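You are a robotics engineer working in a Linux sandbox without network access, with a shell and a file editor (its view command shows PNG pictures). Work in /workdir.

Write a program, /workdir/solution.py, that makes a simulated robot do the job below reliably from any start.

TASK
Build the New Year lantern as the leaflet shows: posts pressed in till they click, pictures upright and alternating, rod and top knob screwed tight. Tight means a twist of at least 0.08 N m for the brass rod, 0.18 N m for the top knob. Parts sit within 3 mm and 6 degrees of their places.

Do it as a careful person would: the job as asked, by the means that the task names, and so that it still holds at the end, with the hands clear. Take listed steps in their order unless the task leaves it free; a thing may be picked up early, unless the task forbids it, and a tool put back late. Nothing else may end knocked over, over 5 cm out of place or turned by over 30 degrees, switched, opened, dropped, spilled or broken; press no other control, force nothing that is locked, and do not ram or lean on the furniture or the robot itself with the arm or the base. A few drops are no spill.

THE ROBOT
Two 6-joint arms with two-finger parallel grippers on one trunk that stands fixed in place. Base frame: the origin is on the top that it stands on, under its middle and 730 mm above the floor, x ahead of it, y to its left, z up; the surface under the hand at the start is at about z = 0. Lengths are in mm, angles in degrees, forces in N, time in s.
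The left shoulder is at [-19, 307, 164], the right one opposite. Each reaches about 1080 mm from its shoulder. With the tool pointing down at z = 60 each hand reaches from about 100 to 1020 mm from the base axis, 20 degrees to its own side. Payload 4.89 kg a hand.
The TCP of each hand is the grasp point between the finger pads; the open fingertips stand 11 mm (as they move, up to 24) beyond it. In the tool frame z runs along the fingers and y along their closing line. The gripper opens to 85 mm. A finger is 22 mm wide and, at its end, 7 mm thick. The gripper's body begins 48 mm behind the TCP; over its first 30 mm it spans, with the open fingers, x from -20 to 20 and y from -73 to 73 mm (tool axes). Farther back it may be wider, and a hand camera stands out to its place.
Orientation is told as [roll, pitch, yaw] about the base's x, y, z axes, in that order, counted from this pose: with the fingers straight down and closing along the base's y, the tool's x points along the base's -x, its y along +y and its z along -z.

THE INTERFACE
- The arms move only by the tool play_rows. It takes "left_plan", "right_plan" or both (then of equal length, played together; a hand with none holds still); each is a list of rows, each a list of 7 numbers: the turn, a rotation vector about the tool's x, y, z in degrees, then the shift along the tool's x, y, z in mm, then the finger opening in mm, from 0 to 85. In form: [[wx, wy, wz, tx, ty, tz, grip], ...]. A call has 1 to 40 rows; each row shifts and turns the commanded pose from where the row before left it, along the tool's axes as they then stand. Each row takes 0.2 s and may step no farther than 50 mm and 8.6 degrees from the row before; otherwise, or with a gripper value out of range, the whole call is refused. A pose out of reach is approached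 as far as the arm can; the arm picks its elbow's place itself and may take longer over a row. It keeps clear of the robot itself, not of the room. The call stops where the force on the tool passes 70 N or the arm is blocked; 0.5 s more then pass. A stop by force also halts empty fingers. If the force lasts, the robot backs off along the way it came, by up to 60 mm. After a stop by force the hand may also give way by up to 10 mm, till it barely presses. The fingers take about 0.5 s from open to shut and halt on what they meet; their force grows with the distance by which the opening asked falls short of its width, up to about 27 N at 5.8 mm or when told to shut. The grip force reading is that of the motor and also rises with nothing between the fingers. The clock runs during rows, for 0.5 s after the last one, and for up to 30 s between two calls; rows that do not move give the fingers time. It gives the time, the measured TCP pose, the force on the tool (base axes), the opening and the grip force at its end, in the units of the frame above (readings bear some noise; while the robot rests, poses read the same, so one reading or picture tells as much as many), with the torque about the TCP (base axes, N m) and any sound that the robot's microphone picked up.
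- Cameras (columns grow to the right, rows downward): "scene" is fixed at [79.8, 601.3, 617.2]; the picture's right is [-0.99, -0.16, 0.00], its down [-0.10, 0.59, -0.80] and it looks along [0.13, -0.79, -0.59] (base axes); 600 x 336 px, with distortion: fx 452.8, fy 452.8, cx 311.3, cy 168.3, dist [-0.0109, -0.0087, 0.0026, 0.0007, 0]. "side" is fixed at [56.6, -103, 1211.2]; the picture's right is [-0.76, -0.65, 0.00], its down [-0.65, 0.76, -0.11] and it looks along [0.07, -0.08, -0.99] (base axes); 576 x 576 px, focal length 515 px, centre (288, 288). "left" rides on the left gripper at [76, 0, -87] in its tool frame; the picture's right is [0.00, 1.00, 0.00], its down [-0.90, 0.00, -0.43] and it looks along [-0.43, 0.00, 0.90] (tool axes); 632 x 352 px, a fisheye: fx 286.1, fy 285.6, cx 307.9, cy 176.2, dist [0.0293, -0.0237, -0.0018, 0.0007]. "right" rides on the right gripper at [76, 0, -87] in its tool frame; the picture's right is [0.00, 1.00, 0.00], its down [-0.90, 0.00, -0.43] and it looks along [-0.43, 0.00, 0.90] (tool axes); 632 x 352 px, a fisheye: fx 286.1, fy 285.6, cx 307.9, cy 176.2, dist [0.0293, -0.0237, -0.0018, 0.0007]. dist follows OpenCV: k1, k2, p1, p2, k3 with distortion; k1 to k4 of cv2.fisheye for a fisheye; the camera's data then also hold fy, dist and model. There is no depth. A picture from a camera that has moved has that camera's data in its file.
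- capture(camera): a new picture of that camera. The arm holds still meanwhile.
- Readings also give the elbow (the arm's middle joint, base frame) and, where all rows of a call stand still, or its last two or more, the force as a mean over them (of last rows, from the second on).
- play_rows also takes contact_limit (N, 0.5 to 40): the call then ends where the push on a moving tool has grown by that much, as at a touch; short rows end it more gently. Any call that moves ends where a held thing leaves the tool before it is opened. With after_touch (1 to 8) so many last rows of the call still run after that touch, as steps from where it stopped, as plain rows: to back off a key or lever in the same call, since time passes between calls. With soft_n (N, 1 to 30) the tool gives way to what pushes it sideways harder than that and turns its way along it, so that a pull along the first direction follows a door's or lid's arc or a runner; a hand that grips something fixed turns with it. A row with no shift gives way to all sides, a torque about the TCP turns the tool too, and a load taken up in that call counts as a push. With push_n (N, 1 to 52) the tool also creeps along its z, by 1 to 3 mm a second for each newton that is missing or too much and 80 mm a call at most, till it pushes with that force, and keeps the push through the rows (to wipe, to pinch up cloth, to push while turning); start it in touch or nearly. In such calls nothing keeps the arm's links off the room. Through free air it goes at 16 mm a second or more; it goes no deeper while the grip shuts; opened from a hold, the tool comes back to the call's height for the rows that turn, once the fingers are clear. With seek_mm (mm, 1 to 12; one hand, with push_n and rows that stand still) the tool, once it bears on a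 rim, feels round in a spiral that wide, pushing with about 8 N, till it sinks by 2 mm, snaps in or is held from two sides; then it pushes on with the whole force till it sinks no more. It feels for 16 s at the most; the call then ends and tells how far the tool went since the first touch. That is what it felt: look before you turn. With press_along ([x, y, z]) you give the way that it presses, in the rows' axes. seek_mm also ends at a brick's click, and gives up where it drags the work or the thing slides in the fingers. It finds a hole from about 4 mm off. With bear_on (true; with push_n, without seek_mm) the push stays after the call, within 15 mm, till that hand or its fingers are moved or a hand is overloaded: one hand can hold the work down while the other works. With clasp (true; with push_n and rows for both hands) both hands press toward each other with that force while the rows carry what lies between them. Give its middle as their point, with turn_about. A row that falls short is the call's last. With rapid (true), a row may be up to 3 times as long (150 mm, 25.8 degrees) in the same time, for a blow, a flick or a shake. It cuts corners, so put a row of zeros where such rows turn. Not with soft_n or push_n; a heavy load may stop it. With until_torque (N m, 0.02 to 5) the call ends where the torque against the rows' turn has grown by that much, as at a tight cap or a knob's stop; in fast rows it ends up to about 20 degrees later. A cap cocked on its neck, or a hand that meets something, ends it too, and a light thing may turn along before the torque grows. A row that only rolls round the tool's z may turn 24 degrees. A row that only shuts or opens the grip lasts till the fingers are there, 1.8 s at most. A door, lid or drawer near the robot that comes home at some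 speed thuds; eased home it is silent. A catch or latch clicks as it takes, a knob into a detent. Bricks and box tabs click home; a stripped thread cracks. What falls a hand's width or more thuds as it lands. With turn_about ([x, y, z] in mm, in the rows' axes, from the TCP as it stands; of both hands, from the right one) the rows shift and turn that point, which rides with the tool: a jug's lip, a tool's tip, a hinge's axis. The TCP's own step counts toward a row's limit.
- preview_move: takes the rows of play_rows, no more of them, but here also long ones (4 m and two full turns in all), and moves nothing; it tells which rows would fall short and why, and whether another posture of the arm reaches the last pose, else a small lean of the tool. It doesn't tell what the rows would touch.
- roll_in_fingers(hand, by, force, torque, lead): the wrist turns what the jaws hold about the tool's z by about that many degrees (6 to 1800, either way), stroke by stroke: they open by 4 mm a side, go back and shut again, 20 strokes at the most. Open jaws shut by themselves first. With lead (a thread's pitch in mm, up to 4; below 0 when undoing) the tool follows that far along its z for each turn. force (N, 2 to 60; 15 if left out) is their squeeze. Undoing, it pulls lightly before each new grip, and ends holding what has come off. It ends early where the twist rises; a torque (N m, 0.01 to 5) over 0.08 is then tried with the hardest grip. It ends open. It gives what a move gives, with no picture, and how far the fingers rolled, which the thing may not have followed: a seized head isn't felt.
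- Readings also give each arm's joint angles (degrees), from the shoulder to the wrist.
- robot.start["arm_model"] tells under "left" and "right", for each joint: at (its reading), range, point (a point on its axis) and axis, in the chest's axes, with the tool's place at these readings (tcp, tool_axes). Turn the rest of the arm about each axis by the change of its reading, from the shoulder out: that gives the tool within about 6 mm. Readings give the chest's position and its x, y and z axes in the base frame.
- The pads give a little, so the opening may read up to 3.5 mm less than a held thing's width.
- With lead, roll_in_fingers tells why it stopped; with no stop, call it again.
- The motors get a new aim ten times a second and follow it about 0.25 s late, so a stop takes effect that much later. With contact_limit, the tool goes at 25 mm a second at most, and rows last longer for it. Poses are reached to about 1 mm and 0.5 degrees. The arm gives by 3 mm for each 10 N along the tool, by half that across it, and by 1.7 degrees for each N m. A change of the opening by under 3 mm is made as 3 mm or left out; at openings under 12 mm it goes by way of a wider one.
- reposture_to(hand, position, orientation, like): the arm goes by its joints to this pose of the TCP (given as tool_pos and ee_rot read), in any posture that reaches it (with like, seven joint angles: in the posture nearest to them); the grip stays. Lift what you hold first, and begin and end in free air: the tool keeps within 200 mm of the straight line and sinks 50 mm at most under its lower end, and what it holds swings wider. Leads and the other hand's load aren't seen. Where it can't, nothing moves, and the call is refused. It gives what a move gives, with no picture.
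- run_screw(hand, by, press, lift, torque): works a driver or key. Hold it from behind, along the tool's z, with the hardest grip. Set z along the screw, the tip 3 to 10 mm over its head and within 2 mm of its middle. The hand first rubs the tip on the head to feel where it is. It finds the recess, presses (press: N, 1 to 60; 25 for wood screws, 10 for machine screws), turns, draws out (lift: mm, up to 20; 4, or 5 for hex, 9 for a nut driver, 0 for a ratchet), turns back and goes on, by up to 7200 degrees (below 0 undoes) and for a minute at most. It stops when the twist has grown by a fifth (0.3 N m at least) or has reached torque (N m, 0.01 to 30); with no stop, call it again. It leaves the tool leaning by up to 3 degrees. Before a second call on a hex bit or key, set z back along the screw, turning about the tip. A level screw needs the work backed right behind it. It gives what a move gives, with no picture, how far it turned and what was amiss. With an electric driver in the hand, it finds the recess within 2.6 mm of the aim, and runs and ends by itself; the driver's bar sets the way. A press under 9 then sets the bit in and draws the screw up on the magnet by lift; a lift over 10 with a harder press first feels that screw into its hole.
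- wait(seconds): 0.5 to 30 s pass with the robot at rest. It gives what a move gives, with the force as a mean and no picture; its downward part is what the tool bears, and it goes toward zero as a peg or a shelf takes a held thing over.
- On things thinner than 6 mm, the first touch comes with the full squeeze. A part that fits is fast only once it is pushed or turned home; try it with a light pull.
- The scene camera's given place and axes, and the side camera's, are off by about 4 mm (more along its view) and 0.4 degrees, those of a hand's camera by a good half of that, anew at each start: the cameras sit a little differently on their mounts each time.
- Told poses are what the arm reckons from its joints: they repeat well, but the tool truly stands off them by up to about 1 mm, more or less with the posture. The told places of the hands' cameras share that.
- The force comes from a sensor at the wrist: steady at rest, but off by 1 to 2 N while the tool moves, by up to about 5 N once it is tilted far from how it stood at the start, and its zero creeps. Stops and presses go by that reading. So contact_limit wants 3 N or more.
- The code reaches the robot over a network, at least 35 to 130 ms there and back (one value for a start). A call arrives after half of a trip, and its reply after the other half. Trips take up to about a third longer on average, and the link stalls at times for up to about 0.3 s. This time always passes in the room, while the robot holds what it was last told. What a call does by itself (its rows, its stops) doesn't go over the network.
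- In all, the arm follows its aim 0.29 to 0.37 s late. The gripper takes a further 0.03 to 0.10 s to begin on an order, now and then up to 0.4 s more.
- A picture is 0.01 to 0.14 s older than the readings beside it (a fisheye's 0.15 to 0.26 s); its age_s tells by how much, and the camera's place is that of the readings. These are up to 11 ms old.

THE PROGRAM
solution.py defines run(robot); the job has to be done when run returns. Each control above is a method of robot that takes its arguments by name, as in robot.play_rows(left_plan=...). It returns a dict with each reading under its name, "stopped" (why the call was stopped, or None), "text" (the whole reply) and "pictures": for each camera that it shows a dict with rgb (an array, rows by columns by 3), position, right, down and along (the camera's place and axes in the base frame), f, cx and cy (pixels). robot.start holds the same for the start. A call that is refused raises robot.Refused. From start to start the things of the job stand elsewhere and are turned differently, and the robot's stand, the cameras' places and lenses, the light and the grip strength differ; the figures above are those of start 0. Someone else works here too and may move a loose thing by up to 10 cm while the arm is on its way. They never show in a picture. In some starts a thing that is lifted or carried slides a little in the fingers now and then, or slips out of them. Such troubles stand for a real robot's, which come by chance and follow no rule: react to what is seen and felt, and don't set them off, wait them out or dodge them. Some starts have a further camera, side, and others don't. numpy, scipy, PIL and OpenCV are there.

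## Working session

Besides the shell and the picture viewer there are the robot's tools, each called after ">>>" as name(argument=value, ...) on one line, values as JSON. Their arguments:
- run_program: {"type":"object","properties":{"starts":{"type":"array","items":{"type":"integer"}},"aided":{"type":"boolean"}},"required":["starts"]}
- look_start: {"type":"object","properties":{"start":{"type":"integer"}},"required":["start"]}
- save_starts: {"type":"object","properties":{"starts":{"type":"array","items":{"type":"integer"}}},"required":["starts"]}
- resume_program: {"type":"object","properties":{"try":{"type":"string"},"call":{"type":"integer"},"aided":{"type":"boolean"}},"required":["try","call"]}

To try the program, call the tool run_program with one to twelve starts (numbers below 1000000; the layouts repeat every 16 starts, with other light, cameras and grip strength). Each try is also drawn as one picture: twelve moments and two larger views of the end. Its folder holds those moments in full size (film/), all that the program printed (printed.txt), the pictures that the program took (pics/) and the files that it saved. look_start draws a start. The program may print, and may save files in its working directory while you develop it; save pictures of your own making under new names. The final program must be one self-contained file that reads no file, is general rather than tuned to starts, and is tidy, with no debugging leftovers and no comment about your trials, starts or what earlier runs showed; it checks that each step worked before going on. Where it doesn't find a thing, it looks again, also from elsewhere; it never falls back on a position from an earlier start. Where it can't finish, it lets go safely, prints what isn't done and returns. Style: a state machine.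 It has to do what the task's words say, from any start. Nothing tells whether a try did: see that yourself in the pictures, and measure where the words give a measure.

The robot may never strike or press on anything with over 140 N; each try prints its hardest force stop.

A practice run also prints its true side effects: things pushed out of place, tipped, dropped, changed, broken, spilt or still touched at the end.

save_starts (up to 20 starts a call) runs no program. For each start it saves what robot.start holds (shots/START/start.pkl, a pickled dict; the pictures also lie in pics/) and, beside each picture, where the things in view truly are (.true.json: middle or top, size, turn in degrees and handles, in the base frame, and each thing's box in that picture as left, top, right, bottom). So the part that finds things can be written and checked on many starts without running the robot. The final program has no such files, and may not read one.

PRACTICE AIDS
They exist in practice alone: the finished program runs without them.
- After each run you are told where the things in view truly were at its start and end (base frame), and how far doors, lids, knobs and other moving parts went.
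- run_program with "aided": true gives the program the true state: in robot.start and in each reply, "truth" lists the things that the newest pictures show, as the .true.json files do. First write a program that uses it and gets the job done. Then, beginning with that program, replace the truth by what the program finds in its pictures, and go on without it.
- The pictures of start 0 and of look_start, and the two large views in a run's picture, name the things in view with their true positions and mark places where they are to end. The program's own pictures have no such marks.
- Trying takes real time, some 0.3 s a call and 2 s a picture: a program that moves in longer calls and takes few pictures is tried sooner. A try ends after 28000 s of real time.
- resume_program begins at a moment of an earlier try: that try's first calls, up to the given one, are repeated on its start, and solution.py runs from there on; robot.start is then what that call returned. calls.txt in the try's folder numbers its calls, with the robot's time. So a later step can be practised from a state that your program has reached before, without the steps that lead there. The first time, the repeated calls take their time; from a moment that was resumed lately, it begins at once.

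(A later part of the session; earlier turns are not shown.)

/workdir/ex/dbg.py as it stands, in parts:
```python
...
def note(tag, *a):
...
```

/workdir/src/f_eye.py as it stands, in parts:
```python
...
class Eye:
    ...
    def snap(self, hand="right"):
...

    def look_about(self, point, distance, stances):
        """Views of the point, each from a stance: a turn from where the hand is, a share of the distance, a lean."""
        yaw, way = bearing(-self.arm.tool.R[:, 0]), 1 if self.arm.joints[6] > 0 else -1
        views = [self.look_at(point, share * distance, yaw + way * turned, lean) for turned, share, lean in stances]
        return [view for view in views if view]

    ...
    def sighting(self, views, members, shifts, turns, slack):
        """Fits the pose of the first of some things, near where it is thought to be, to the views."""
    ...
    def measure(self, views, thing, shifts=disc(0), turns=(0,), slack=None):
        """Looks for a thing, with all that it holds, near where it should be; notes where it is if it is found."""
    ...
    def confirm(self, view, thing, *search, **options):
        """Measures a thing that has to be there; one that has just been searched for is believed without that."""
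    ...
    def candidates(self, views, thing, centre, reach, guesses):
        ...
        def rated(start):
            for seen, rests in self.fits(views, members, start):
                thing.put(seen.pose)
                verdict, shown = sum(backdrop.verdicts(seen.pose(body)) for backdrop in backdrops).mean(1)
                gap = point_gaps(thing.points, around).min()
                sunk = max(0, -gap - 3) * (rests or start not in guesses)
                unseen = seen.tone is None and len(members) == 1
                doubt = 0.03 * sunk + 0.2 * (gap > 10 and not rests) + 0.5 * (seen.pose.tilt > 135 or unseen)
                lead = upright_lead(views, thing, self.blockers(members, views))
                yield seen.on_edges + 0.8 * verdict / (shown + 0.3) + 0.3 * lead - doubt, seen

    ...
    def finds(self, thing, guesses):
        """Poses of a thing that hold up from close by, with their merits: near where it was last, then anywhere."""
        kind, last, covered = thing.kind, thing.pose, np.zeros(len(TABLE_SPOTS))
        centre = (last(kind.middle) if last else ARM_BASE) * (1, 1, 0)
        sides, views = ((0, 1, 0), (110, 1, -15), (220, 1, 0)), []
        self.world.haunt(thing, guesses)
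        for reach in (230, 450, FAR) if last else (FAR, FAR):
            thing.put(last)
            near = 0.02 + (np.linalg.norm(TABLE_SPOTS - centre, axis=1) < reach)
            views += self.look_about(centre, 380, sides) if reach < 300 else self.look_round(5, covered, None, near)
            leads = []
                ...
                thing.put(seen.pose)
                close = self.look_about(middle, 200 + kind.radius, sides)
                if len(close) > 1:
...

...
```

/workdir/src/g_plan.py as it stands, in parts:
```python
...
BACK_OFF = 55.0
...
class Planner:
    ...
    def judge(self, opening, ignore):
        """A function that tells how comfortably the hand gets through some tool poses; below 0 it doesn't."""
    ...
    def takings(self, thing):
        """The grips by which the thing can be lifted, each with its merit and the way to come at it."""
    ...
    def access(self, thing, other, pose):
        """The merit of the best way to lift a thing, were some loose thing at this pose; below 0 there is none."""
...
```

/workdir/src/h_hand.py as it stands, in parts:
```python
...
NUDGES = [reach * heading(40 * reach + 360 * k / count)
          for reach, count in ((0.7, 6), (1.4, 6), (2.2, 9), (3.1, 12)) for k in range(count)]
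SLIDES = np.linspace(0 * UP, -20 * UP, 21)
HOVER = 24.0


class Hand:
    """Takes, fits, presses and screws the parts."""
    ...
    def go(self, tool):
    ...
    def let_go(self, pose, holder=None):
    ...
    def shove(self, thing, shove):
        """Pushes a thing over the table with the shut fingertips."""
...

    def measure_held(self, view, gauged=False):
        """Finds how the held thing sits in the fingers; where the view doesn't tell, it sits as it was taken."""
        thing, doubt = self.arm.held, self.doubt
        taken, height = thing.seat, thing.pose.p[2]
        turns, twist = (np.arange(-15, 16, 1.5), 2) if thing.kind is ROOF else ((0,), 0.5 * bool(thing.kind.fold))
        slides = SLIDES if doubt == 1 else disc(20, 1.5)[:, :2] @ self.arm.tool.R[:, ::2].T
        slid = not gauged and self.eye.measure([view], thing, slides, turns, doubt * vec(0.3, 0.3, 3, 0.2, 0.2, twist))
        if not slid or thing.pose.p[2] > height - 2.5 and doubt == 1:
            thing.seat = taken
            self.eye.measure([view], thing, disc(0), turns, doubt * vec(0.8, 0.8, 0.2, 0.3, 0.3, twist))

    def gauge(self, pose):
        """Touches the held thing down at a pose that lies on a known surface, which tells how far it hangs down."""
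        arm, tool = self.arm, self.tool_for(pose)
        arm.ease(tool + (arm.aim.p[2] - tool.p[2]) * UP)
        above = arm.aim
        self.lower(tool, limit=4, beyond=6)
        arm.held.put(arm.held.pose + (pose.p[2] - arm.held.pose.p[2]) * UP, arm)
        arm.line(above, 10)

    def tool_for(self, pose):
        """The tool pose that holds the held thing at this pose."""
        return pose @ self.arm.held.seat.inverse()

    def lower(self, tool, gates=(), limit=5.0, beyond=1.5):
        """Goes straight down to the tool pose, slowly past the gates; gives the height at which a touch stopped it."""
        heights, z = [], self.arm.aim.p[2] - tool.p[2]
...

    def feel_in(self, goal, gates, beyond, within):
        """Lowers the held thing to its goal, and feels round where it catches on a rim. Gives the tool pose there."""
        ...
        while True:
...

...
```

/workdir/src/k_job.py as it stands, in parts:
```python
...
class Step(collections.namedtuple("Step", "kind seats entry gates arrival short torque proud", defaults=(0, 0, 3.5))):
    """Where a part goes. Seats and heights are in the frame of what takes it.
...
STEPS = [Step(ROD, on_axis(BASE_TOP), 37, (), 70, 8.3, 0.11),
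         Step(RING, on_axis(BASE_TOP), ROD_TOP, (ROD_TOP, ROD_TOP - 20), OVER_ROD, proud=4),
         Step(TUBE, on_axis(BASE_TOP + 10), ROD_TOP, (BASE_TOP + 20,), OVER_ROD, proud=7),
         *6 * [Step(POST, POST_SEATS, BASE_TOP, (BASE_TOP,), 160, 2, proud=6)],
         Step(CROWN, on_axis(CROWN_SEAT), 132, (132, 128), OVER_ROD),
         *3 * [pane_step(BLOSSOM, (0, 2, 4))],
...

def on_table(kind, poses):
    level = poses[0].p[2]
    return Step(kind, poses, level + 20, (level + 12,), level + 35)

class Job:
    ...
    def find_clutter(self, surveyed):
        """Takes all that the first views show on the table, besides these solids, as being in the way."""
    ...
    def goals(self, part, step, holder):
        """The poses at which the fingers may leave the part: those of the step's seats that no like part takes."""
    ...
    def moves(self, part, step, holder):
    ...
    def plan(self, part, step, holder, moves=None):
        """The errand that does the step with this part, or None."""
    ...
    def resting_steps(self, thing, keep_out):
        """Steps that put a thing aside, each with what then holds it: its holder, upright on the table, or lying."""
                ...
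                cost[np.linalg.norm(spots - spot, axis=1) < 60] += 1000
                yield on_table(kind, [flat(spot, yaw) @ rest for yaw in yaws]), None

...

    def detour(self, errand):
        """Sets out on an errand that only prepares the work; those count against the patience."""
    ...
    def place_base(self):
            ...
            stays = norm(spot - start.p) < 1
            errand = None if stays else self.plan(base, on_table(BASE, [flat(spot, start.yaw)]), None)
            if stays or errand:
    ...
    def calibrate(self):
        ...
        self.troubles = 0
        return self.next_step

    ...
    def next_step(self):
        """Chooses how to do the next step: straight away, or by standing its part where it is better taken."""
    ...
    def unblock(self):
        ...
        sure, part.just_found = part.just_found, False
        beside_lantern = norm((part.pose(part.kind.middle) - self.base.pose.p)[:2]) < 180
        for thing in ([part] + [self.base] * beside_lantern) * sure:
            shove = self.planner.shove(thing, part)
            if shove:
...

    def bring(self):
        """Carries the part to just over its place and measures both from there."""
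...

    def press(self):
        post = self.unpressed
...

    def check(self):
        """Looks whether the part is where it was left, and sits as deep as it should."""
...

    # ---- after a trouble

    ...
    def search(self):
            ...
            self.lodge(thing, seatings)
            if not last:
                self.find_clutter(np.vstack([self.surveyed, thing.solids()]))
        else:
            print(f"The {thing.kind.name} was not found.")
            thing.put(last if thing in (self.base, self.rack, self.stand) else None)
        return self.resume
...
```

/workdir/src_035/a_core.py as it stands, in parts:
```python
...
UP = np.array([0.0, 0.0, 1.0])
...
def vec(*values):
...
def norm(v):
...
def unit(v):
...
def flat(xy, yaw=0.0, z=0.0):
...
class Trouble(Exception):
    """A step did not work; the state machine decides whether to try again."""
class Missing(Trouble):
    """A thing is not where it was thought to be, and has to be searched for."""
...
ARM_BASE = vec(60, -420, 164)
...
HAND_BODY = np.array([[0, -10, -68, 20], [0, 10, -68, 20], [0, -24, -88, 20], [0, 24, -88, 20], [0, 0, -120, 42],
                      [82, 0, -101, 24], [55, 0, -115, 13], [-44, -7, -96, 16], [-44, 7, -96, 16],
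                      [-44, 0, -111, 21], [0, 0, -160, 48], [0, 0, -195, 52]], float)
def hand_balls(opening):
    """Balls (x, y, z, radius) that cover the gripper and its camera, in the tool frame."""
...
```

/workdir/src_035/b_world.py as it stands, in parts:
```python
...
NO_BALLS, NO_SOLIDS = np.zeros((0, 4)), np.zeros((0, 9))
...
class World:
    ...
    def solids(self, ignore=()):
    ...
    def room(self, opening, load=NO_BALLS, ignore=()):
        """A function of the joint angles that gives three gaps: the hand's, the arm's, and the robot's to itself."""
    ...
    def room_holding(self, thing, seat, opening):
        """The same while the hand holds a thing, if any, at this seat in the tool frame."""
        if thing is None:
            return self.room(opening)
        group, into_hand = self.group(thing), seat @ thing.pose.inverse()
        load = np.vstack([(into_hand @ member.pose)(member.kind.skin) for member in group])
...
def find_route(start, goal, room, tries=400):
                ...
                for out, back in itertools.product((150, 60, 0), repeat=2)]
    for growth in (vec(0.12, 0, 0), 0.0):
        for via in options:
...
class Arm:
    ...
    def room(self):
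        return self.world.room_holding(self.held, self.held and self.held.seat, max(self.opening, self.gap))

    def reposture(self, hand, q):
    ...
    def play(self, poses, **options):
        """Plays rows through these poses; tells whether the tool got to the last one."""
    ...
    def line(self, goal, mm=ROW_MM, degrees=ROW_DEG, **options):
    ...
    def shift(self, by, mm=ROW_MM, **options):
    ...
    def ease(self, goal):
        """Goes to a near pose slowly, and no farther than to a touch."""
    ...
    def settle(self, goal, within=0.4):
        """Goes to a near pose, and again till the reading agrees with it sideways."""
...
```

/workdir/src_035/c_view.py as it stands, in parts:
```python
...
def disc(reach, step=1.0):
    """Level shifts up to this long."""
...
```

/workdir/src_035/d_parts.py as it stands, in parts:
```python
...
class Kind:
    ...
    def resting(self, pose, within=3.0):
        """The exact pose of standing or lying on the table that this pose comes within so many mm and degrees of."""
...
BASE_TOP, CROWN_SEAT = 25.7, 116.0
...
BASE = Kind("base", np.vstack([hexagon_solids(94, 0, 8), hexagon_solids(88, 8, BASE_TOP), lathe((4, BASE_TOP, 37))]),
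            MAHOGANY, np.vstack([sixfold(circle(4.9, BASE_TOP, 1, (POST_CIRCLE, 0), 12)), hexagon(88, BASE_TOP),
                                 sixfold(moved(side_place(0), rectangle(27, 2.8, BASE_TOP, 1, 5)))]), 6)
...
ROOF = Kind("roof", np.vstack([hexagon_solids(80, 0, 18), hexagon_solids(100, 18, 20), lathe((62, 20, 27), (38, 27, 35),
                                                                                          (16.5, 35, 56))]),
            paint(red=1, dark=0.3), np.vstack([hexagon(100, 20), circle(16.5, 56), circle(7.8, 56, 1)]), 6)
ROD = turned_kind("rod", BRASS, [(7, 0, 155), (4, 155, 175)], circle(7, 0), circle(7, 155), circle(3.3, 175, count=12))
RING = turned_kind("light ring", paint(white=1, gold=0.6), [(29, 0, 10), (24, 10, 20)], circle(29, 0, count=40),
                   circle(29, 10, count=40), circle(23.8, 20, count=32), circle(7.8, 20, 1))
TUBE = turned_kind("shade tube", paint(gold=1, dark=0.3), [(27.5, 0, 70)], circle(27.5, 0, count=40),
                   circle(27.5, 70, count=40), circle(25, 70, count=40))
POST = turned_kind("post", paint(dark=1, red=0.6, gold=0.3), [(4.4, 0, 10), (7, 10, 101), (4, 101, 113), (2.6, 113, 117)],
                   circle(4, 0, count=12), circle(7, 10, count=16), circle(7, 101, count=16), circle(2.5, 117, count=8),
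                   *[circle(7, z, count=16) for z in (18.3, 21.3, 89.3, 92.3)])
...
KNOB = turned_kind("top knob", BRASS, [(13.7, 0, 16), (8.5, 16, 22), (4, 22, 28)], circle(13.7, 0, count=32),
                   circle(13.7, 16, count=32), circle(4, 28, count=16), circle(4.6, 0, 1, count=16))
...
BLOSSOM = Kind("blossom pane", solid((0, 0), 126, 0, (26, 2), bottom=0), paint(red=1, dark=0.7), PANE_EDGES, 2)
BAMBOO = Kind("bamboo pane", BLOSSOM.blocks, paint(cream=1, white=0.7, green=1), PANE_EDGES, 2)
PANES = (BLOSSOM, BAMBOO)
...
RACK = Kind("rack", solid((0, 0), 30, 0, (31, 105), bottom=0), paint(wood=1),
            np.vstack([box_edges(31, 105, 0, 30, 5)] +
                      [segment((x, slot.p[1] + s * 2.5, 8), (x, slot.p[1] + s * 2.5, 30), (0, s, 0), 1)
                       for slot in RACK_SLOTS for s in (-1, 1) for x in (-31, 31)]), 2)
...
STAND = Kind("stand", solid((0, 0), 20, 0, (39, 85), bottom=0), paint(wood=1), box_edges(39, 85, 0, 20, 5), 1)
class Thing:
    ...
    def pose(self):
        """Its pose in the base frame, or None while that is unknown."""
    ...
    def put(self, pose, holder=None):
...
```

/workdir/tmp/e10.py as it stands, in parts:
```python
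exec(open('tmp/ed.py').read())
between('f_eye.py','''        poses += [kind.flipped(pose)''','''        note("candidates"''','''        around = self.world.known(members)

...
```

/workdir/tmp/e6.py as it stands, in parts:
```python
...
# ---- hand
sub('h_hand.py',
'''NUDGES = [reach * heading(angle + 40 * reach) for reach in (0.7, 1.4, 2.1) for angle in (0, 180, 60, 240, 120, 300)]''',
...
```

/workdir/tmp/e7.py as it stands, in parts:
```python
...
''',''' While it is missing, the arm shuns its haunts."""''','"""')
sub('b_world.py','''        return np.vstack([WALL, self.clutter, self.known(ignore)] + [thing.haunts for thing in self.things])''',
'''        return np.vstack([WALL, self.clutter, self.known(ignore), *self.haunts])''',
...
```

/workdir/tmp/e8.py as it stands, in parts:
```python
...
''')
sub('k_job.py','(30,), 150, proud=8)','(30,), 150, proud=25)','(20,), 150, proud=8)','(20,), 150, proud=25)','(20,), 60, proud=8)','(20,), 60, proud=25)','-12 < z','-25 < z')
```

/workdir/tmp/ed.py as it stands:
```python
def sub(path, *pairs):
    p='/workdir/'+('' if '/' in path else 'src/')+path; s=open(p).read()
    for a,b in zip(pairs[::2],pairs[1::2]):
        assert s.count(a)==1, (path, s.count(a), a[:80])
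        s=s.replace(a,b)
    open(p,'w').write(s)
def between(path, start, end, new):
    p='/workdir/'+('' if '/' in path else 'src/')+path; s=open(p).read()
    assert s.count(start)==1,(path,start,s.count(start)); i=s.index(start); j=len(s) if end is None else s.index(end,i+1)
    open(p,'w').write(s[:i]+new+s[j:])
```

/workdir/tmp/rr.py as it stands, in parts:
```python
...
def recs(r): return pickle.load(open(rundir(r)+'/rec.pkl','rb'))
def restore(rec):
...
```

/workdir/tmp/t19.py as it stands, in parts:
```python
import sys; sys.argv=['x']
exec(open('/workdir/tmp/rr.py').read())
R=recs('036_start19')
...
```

```bash
cd /workdir && cp -r src src_036 && python - <<'E'
exec(open('tmp/ed.py').read())
# room for both finger states, steeper growth
sub('b_world.py','''        return self.world.room_holding(self.held, self.held and self.held.seat, max(self.opening, self.gap))
''','''        if self.held:
            return self.world.room_holding(self.held, self.held.seat, self.gap)
        return self.world.room(self.gap, hand_balls(self.opening)[len(HAND_BODY):])
''','''        """The same while the hand holds a thing, if any, at this seat in the tool frame."""
        if thing is None:
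            return self.room(opening)
''','''        """The same while the hand holds a thing at this seat in the tool frame."""
''','for growth in (vec(0.12, 0, 0), 0.0):','for growth in (vec(0.4, 0, 0), vec(0.12, 0, 0), 0.0):')
# in-hand measure
between('h_hand.py','    def measure_held(','    def tool_for(','''    def measure_held(self, view, gauged=False):
        """Finds how the held thing sits in the fingers: about as it was taken, unless it clearly looks slid."""
        thing, doubt = self.arm.held, self.doubt
        turns, twist = (np.arange(-15, 16, 1.5), 2) if thing.kind is ROOF else ((0,), 0.5 * bool(thing.kind.fold))
        seen = self.eye.sighting([view], [thing], disc(0), turns, doubt * vec(0.8, 0.8, 0.2, 0.3, 0.3, twist))
        if not gauged and (doubt > 1 or thing.kind not in GAUGE_ASIDE):
            slides = SLIDES if doubt == 1 else disc(20, 1.5)[:, :2] @ self.arm.tool.R[:, ::2].T
            slid = self.eye.sighting([view], [thing], slides, turns, doubt * vec(0.3, 0.3, 3, 0.2, 0.2, twist))
            seen = slid if slid.on_edges > seen.on_edges + 0.12 else seen
        note("measure", thing, seen.pose, seen.on_edges, seen.tone, [view], None, seen.good)
        if seen.good:
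            thing.put(seen.pose, self.arm)

    def gauge(self, pose):
        """Touches the held thing down on the surface beside this pose, which tells how far it hangs down."""
        arm, thing, tool = self.arm, self.arm.held, self.tool_for(pose)
        aside = GAUGE_ASIDE[thing.kind] * (pose if thing.kind in PANES else tool).R[:, 1] * (1, 1, 0)
        merit = self.planner.judge(arm.gap, [thing])
        tool = max(tool + aside, tool - aside, key=lambda beside: merit([beside]))
        arm.ease(tool + (arm.aim.p[2] - tool.p[2]) * UP)
        above = arm.aim
        self.lower(tool, limit=4, beyond=12)
        thing.put(thing.pose + (pose.p[2] - thing.pose.p[2]) * UP, arm)
        arm.line(above, 10)

''')
sub('h_hand.py','''HOVER = 24.0
''','''HOVER = 24.0
# A picture hardly shows how far these parts have slid down in the fingers; a touch this far from their place does.
GAUGE_ASIDE = {ROD: 22, POST: 12, BLOSSOM: 10, BAMBOO: 10, KNOB: 8.5}
''')
between('h_hand.py','    def feel_in(','    def press(','''    def feel_in(self, goal, gates, beyond, within, nudges):
        """Lowers the held thing to its goal, nudging it about where it catches. Gives the tool pose there, or None."""
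        arm, caught = self.arm, math.inf
        tool = centre = self.tool_for(goal)
        stretch = vec(2, 0.8, 0) if arm.held.kind in PANES else 1.0
        while True:
            left = self.lower(tool, vec(gates, caught), beyond=beyond)
            if left < max(within, min(gates, default=0) - 3.5) or arm.snapped and arm.held.kind is POST:
                return tool
            if left < caught - 3:
                caught, centre, untried = left, tool, list(nudges)
            if not untried:
                return None
            tool = centre + goal.R @ (untried.pop(0) * stretch)
            arm.play([arm.aim + 3 * UP] + 2 * [tool + (caught + 3) * UP])

''')
between('k_job.py','    def bring(self):','    def press(self):','''    def over(self, height):
        """The tool pose that holds the errand's part over its place, at this height on what takes it."""
        return self.hand.tool_for(self.errand.place.pose) + self.errand.step.above(height) * UP

    def bring(self):
        """Carries the part to just over its place and measures both from there."""
        arm, hand, eye, (part, step, _, place, _) = self.arm, self.hand, self.eye, self.errand
        if place.holder is self.base and part.kind.radius > 27 and self.troubles:
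            for past_part in eye.look_about(place.pose.p, 300, [(0, 1, 0)]):
                eye.confirm(past_part, self.base, disc(12), range(-6, 7, 2))
        hand.go(self.over(step.arrival))
        if step.arrival > step.entry + HOVER + 12 and not arm.line(self.over(step.entry + HOVER), 5, contact_limit=5):
            raise Missing(place.holder)
        if part.kind is not BASE:
            view = eye.snap()
            hand.measure_held(view)
            if place.holder and part.kind is not ROOF:
                before = place.holder.pose
                eye.confirm(view, place.holder, disc(8), (-3, -1.5, 0, 1.5, 3))
                if part.kind in (RING, TUBE):  # they hide so much of the base that the view only shows it is there
                    self.base.put(before)
        unsure = step.torque or hand.doubt > 1 or self.troubles
        return self.gauge if unsure and place.holder and part.kind in GAUGE_ASIDE else self.fit

    def gauge(self):
        """Finds by touch how far the part hangs down, and measures it again."""
        part, step, _, place, _ = self.errand
        self.hand.gauge(place.pose + step.above(BASE_TOP if step is STEPS[0] else step.entry) * UP)
        self.hand.measure_held(self.eye.snap(), gauged=True)
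        return self.fit(gauged=True)

    def fit(self, gauged=False):
        """Lowers the part into its place and lets go of it, unless it is to be screwed."""
        arm, hand, (part, step, move, place, _) = self.arm, self.hand, self.errand
        gates, arm.snapped = step.above(step.gates), False
        arm.settle(self.over(step.entry + (5 if gauged else 11)), 0.4 if place.holder else 2)
        if place.holder is None:
            hand.lower(hand.tool_for(place.pose), gates, limit=5 if part.kind is BASE else 3.5, beyond=4)
        else:
            sure, beyond = gauged or part.kind not in GAUGE_ASIDE, 0 if part.kind in PANES and step.short else 2.5
            tool = hand.feel_in(place.pose, gates, beyond, step.above(step.entry) / 2 if step.torque else 2.5, NUDGES * sure)
            if tool is None and sure:
                raise Trouble(f"the {part.kind.name} does not go in")
            if tool is None:
                arm.line(self.over(step.entry + HOVER), 8)
                return self.gauge
            if step.torque:
                return self.tighten
            if part.kind is POST and place.holder is self.base:
                if not arm.snapped:
                    hand.lower(tool, (), limit=13, beyond=8)
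                self.unpressed = None if arm.snapped else part
        hand.let_go(place.pose - step.short * UP if place.holder else part.kind.resting(place.pose), place.holder)
        arm.shift(BACK_OFF * move.way_out, 12)
        return self.press if self.unpressed else self.check

''')
between('k_job.py','    def check(self):','    # ---- after a trouble','''    def sits(self, part, step, views):
        """Whether the views show the part as deep in its seat as it should be."""
        seat, heights = part.seat, np.linspace(-3 * UP, 16 * UP, 20)
        found = views and self.eye.measure(views, part, heights, slack=vec(0.5, 0.5, 3, 0.5, 0.5, 0))
        proud, part.seat = part.seat.p[2] - seat.p[2], seat
        note("check", part, found, proud)
        return found and proud < step.proud

    def check(self):
        """Looks whether the part is where it was left; where that seems not so, also from other sides."""
        eye, (part, step, _, place, then) = self.eye, self.errand
        view = eye.snap()
        eye.confirm(view, place.holder or part, disc(8, 1.2), range(-30, 30, 2) if step.torque else range(-8, 9, 2))
        if place.holder is self.base:
            top = part.pose(2 * part.kind.middle)
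            if not (part.kind is POST or self.sits(part, step, [view]) or self.sits(part, step, eye.look_about(top, 230))):
                raise Missing(part, "does not seem to sit in its place")
            self.troubles, self.planner.failed = 0, []
        return then

''')
sub('f_eye.py','def look_about(self, point, distance, stances):','def look_about(self, point, distance, stances=((0, 1, 0), (110, 1, -15), (220, 1, 0))):',
 '''        centre = (last(kind.middle) if last else ARM_BASE) * (1, 1, 0)
        sides, views = ((0, 1, 0), (110, 1, -15), (220, 1, 0)), []
''','''        centre, views = (last(kind.middle) if last else ARM_BASE) * (1, 1, 0), []
''','self.look_about(centre, 380, sides)','self.look_about(centre, 380)','200 + kind.radius, sides)','200 + kind.radius)',
'''                doubt = 0.03 * sunk + 0.2 * (gap > 10 and not rests) + 0.5 * (seen.pose.tilt > 135 or unseen)
''','''                doubt = 0.03 * sunk + 0.2 * (gap > 10 and not rests) + 0.5 * (seen.pose.tilt > 135 or unseen)
                doubt -= 0.25 * (kind in (RACK, STAND))  # their wood hardly stands out from the table's
''')
# parking: each way of lying is judged by itself
between('k_job.py','''                yield on_table(kind, [flat(spot, yaw) @ rest''','    def detour(','''                yield from ((on_table(kind, flat(spot, yaw) @ rest), None) for yaw in yaws)

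    def parking(self, thing, keep_out=NO_SOLIDS, suits=lambda: True):
        """An errand that puts a thing aside where it suits, or lays it where it can be stood up from; or None."""
        start, held = (thing.holder, thing.seat), self.arm.held
        if thing is not held and not self.planner.takings(thing):
            return None
        standing = []
        for step, holder in list(self.resting_steps(thing, keep_out)):
            goals, stands, self.arm.held = self.goals(thing, step, holder), step.seats[0].tilt < 15, None
            thing.put(goals[0] if goals else thing.pose, holder)
            suited = goals and (suits() or not stands and any(self.plan(thing, *way) for way in standing[:4]))
            (thing.holder, thing.seat), self.arm.held = start, held
            standing += [(step, holder)] * bool(suited and stands)
            errand = suited and self.plan(thing, step, holder)
            if errand:
                return errand
        return None

''')
sub('k_job.py','''def on_table(kind, poses):
    level = poses[0].p[2]
    return Step(kind, poses, level + 20, (level + 12,), level + 35)''','''def on_table(kind, pose):
    level = pose.p[2]
    return Step(kind, [pose], level + 20, (level + 12,), level + 35)''','on_table(BASE, [flat(spot, start.yaw)])','on_table(BASE, flat(spot, start.yaw))',
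'''        beside_lantern = norm((part.pose(part.kind.middle) - self.base.pose.p)[:2]) < 180
        for thing in ([part] + [self.base] * beside_lantern) * sure:
''','''        walled_in = self.planner.access(part, self.base, None) >= 0
        beside = norm((part.pose(part.kind.middle) - self.base.pose.p)[:2]) < 200
        for thing in ([part] * (beside or not walled_in) + [self.base] * walled_in) * sure:
''','''            if not last:
                self.find_clutter(np.vstack([self.surveyed, thing.solids()]))
''','''            if not last:
                self.find_clutter(np.vstack([self.surveyed, thing.solids()]))
            if thing is self.base and not self.built and self.stage in (self.calibrate, self.next_step):
                self.stage = self.place_base
''')
E
cat > tmp/t40.py <<'E'
import sys; sys.argv=['x']
exec(open('/workdir/tmp/rr.py').read())
R=recs('036_start40')
for calls in (254,282):
    r=[x for x in R if x['state']=='next_step' and x['calls']==calls][0]
    job=restore(r); job.stage=job.next_step
    for k in range(4):
        t=time.process_time(); st=job.next_step(); e=job.errand
        print(calls,st.__name__,round(time.process_time()-t),np.round(e.part.pose.p),'->',np.round(e.place.pose.p),np.round(e.place.pose.R[:,2],1),e.place.holder and e.place.holder.kind.name,round(e.move.merit,2))
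        if e.place.holder is job.base: break
        e.part.put(e.place.pose,e.place.holder)
R=recs('036_start38'); r=[x for x in R if x['state']=='unblock'][1]
job=restore(r); part=job.loose[KNOB]
print(job.planner.access(part,job.base,None))
for k in range(3):
    sh=job.planner.shove(job.base,part)
    if not sh: print('none'); break
    job.base.put(job.base.pose+unit(sh.stroke)*(norm(sh.stroke)-9))
    a=job.planner.access(part,part,part.pose); print(np.round(sh.stroke),np.round(job.base.pose.p),a,len(job.moves(part,STEPS[-1],job.base)))
    if a>=0: break
E
python tmp/t40.py
```

```text
254 fetch 43 [ 321. -224.    7.] -> [ 283. -129.    7.] [ 0.5 -0.9  0. ] None 1.03
254 fetch 0 [ 283. -129.    7.] -> [ 369. -266.   18.] [0. 0. 1.] base 0.76
282 fetch 71 [517. -69.   7.] -> [ 451. -219.    7.] [0.5 0.9 0. ] None 0.24
282 fetch 7 [ 451. -219.    7.] -> [ 236. -539.   10.] [0. 0. 1.] stand 0.28
282 fetch 3 [ 236. -539.   10.] -> [ 369. -266.   18.] [0. 0. 1.] base 1.23
1.3
[54.  0.  0.] [ 386. -406.    0.] 1.3 286
```

```bash
cd /workdir && ls && wc -l src/* && cat mkr.sh && cat ex/sab.py
```

```text
__pycache__
ex
lib0.py
mk.sh
mk2.sh
mk3.sh
mkr.sh
pics
pr.sh
runs
shots
solution.py
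src
src_032
src_034
src_035
src_036
src_old
start0
tmp
   212 src/a_core.py
   307 src/b_world.py
   273 src/c_view.py
   194 src/d_parts.py
   155 src/e_find.py
   313 src/f_eye.py
   327 src/g_plan.py
   194 src/h_hand.py
   595 src/k_job.py
  2570 total
#!/bin/bash
# mkr.sh [extra-file]
cat src/[a-z]_*.py ex/dbg.py $1 > solution.py
python -m py_compile solution.py; date
SABOTAGE = {5: {('post', 2): 0.05, ('post', 6): 0.5}, 6: {('blossom pane', 1): 0.05, ('bamboo pane', 2): 0.4}, 11: {('rod', 1): 0.05, ('top knob', 1): 0.2},
            13: {('light ring', 1): 0.15, ('shade tube', 1): 0.1, ('crown', 1): 0.15, ('roof', 1): 0.1, ('jade ring', 1): 0.2},
            14: {('post', 1): 0.15, ('blossom pane', 3): 0.15}, 15: {('post', 4): 0.95, ('bamboo pane', 3): 0.95}}
```

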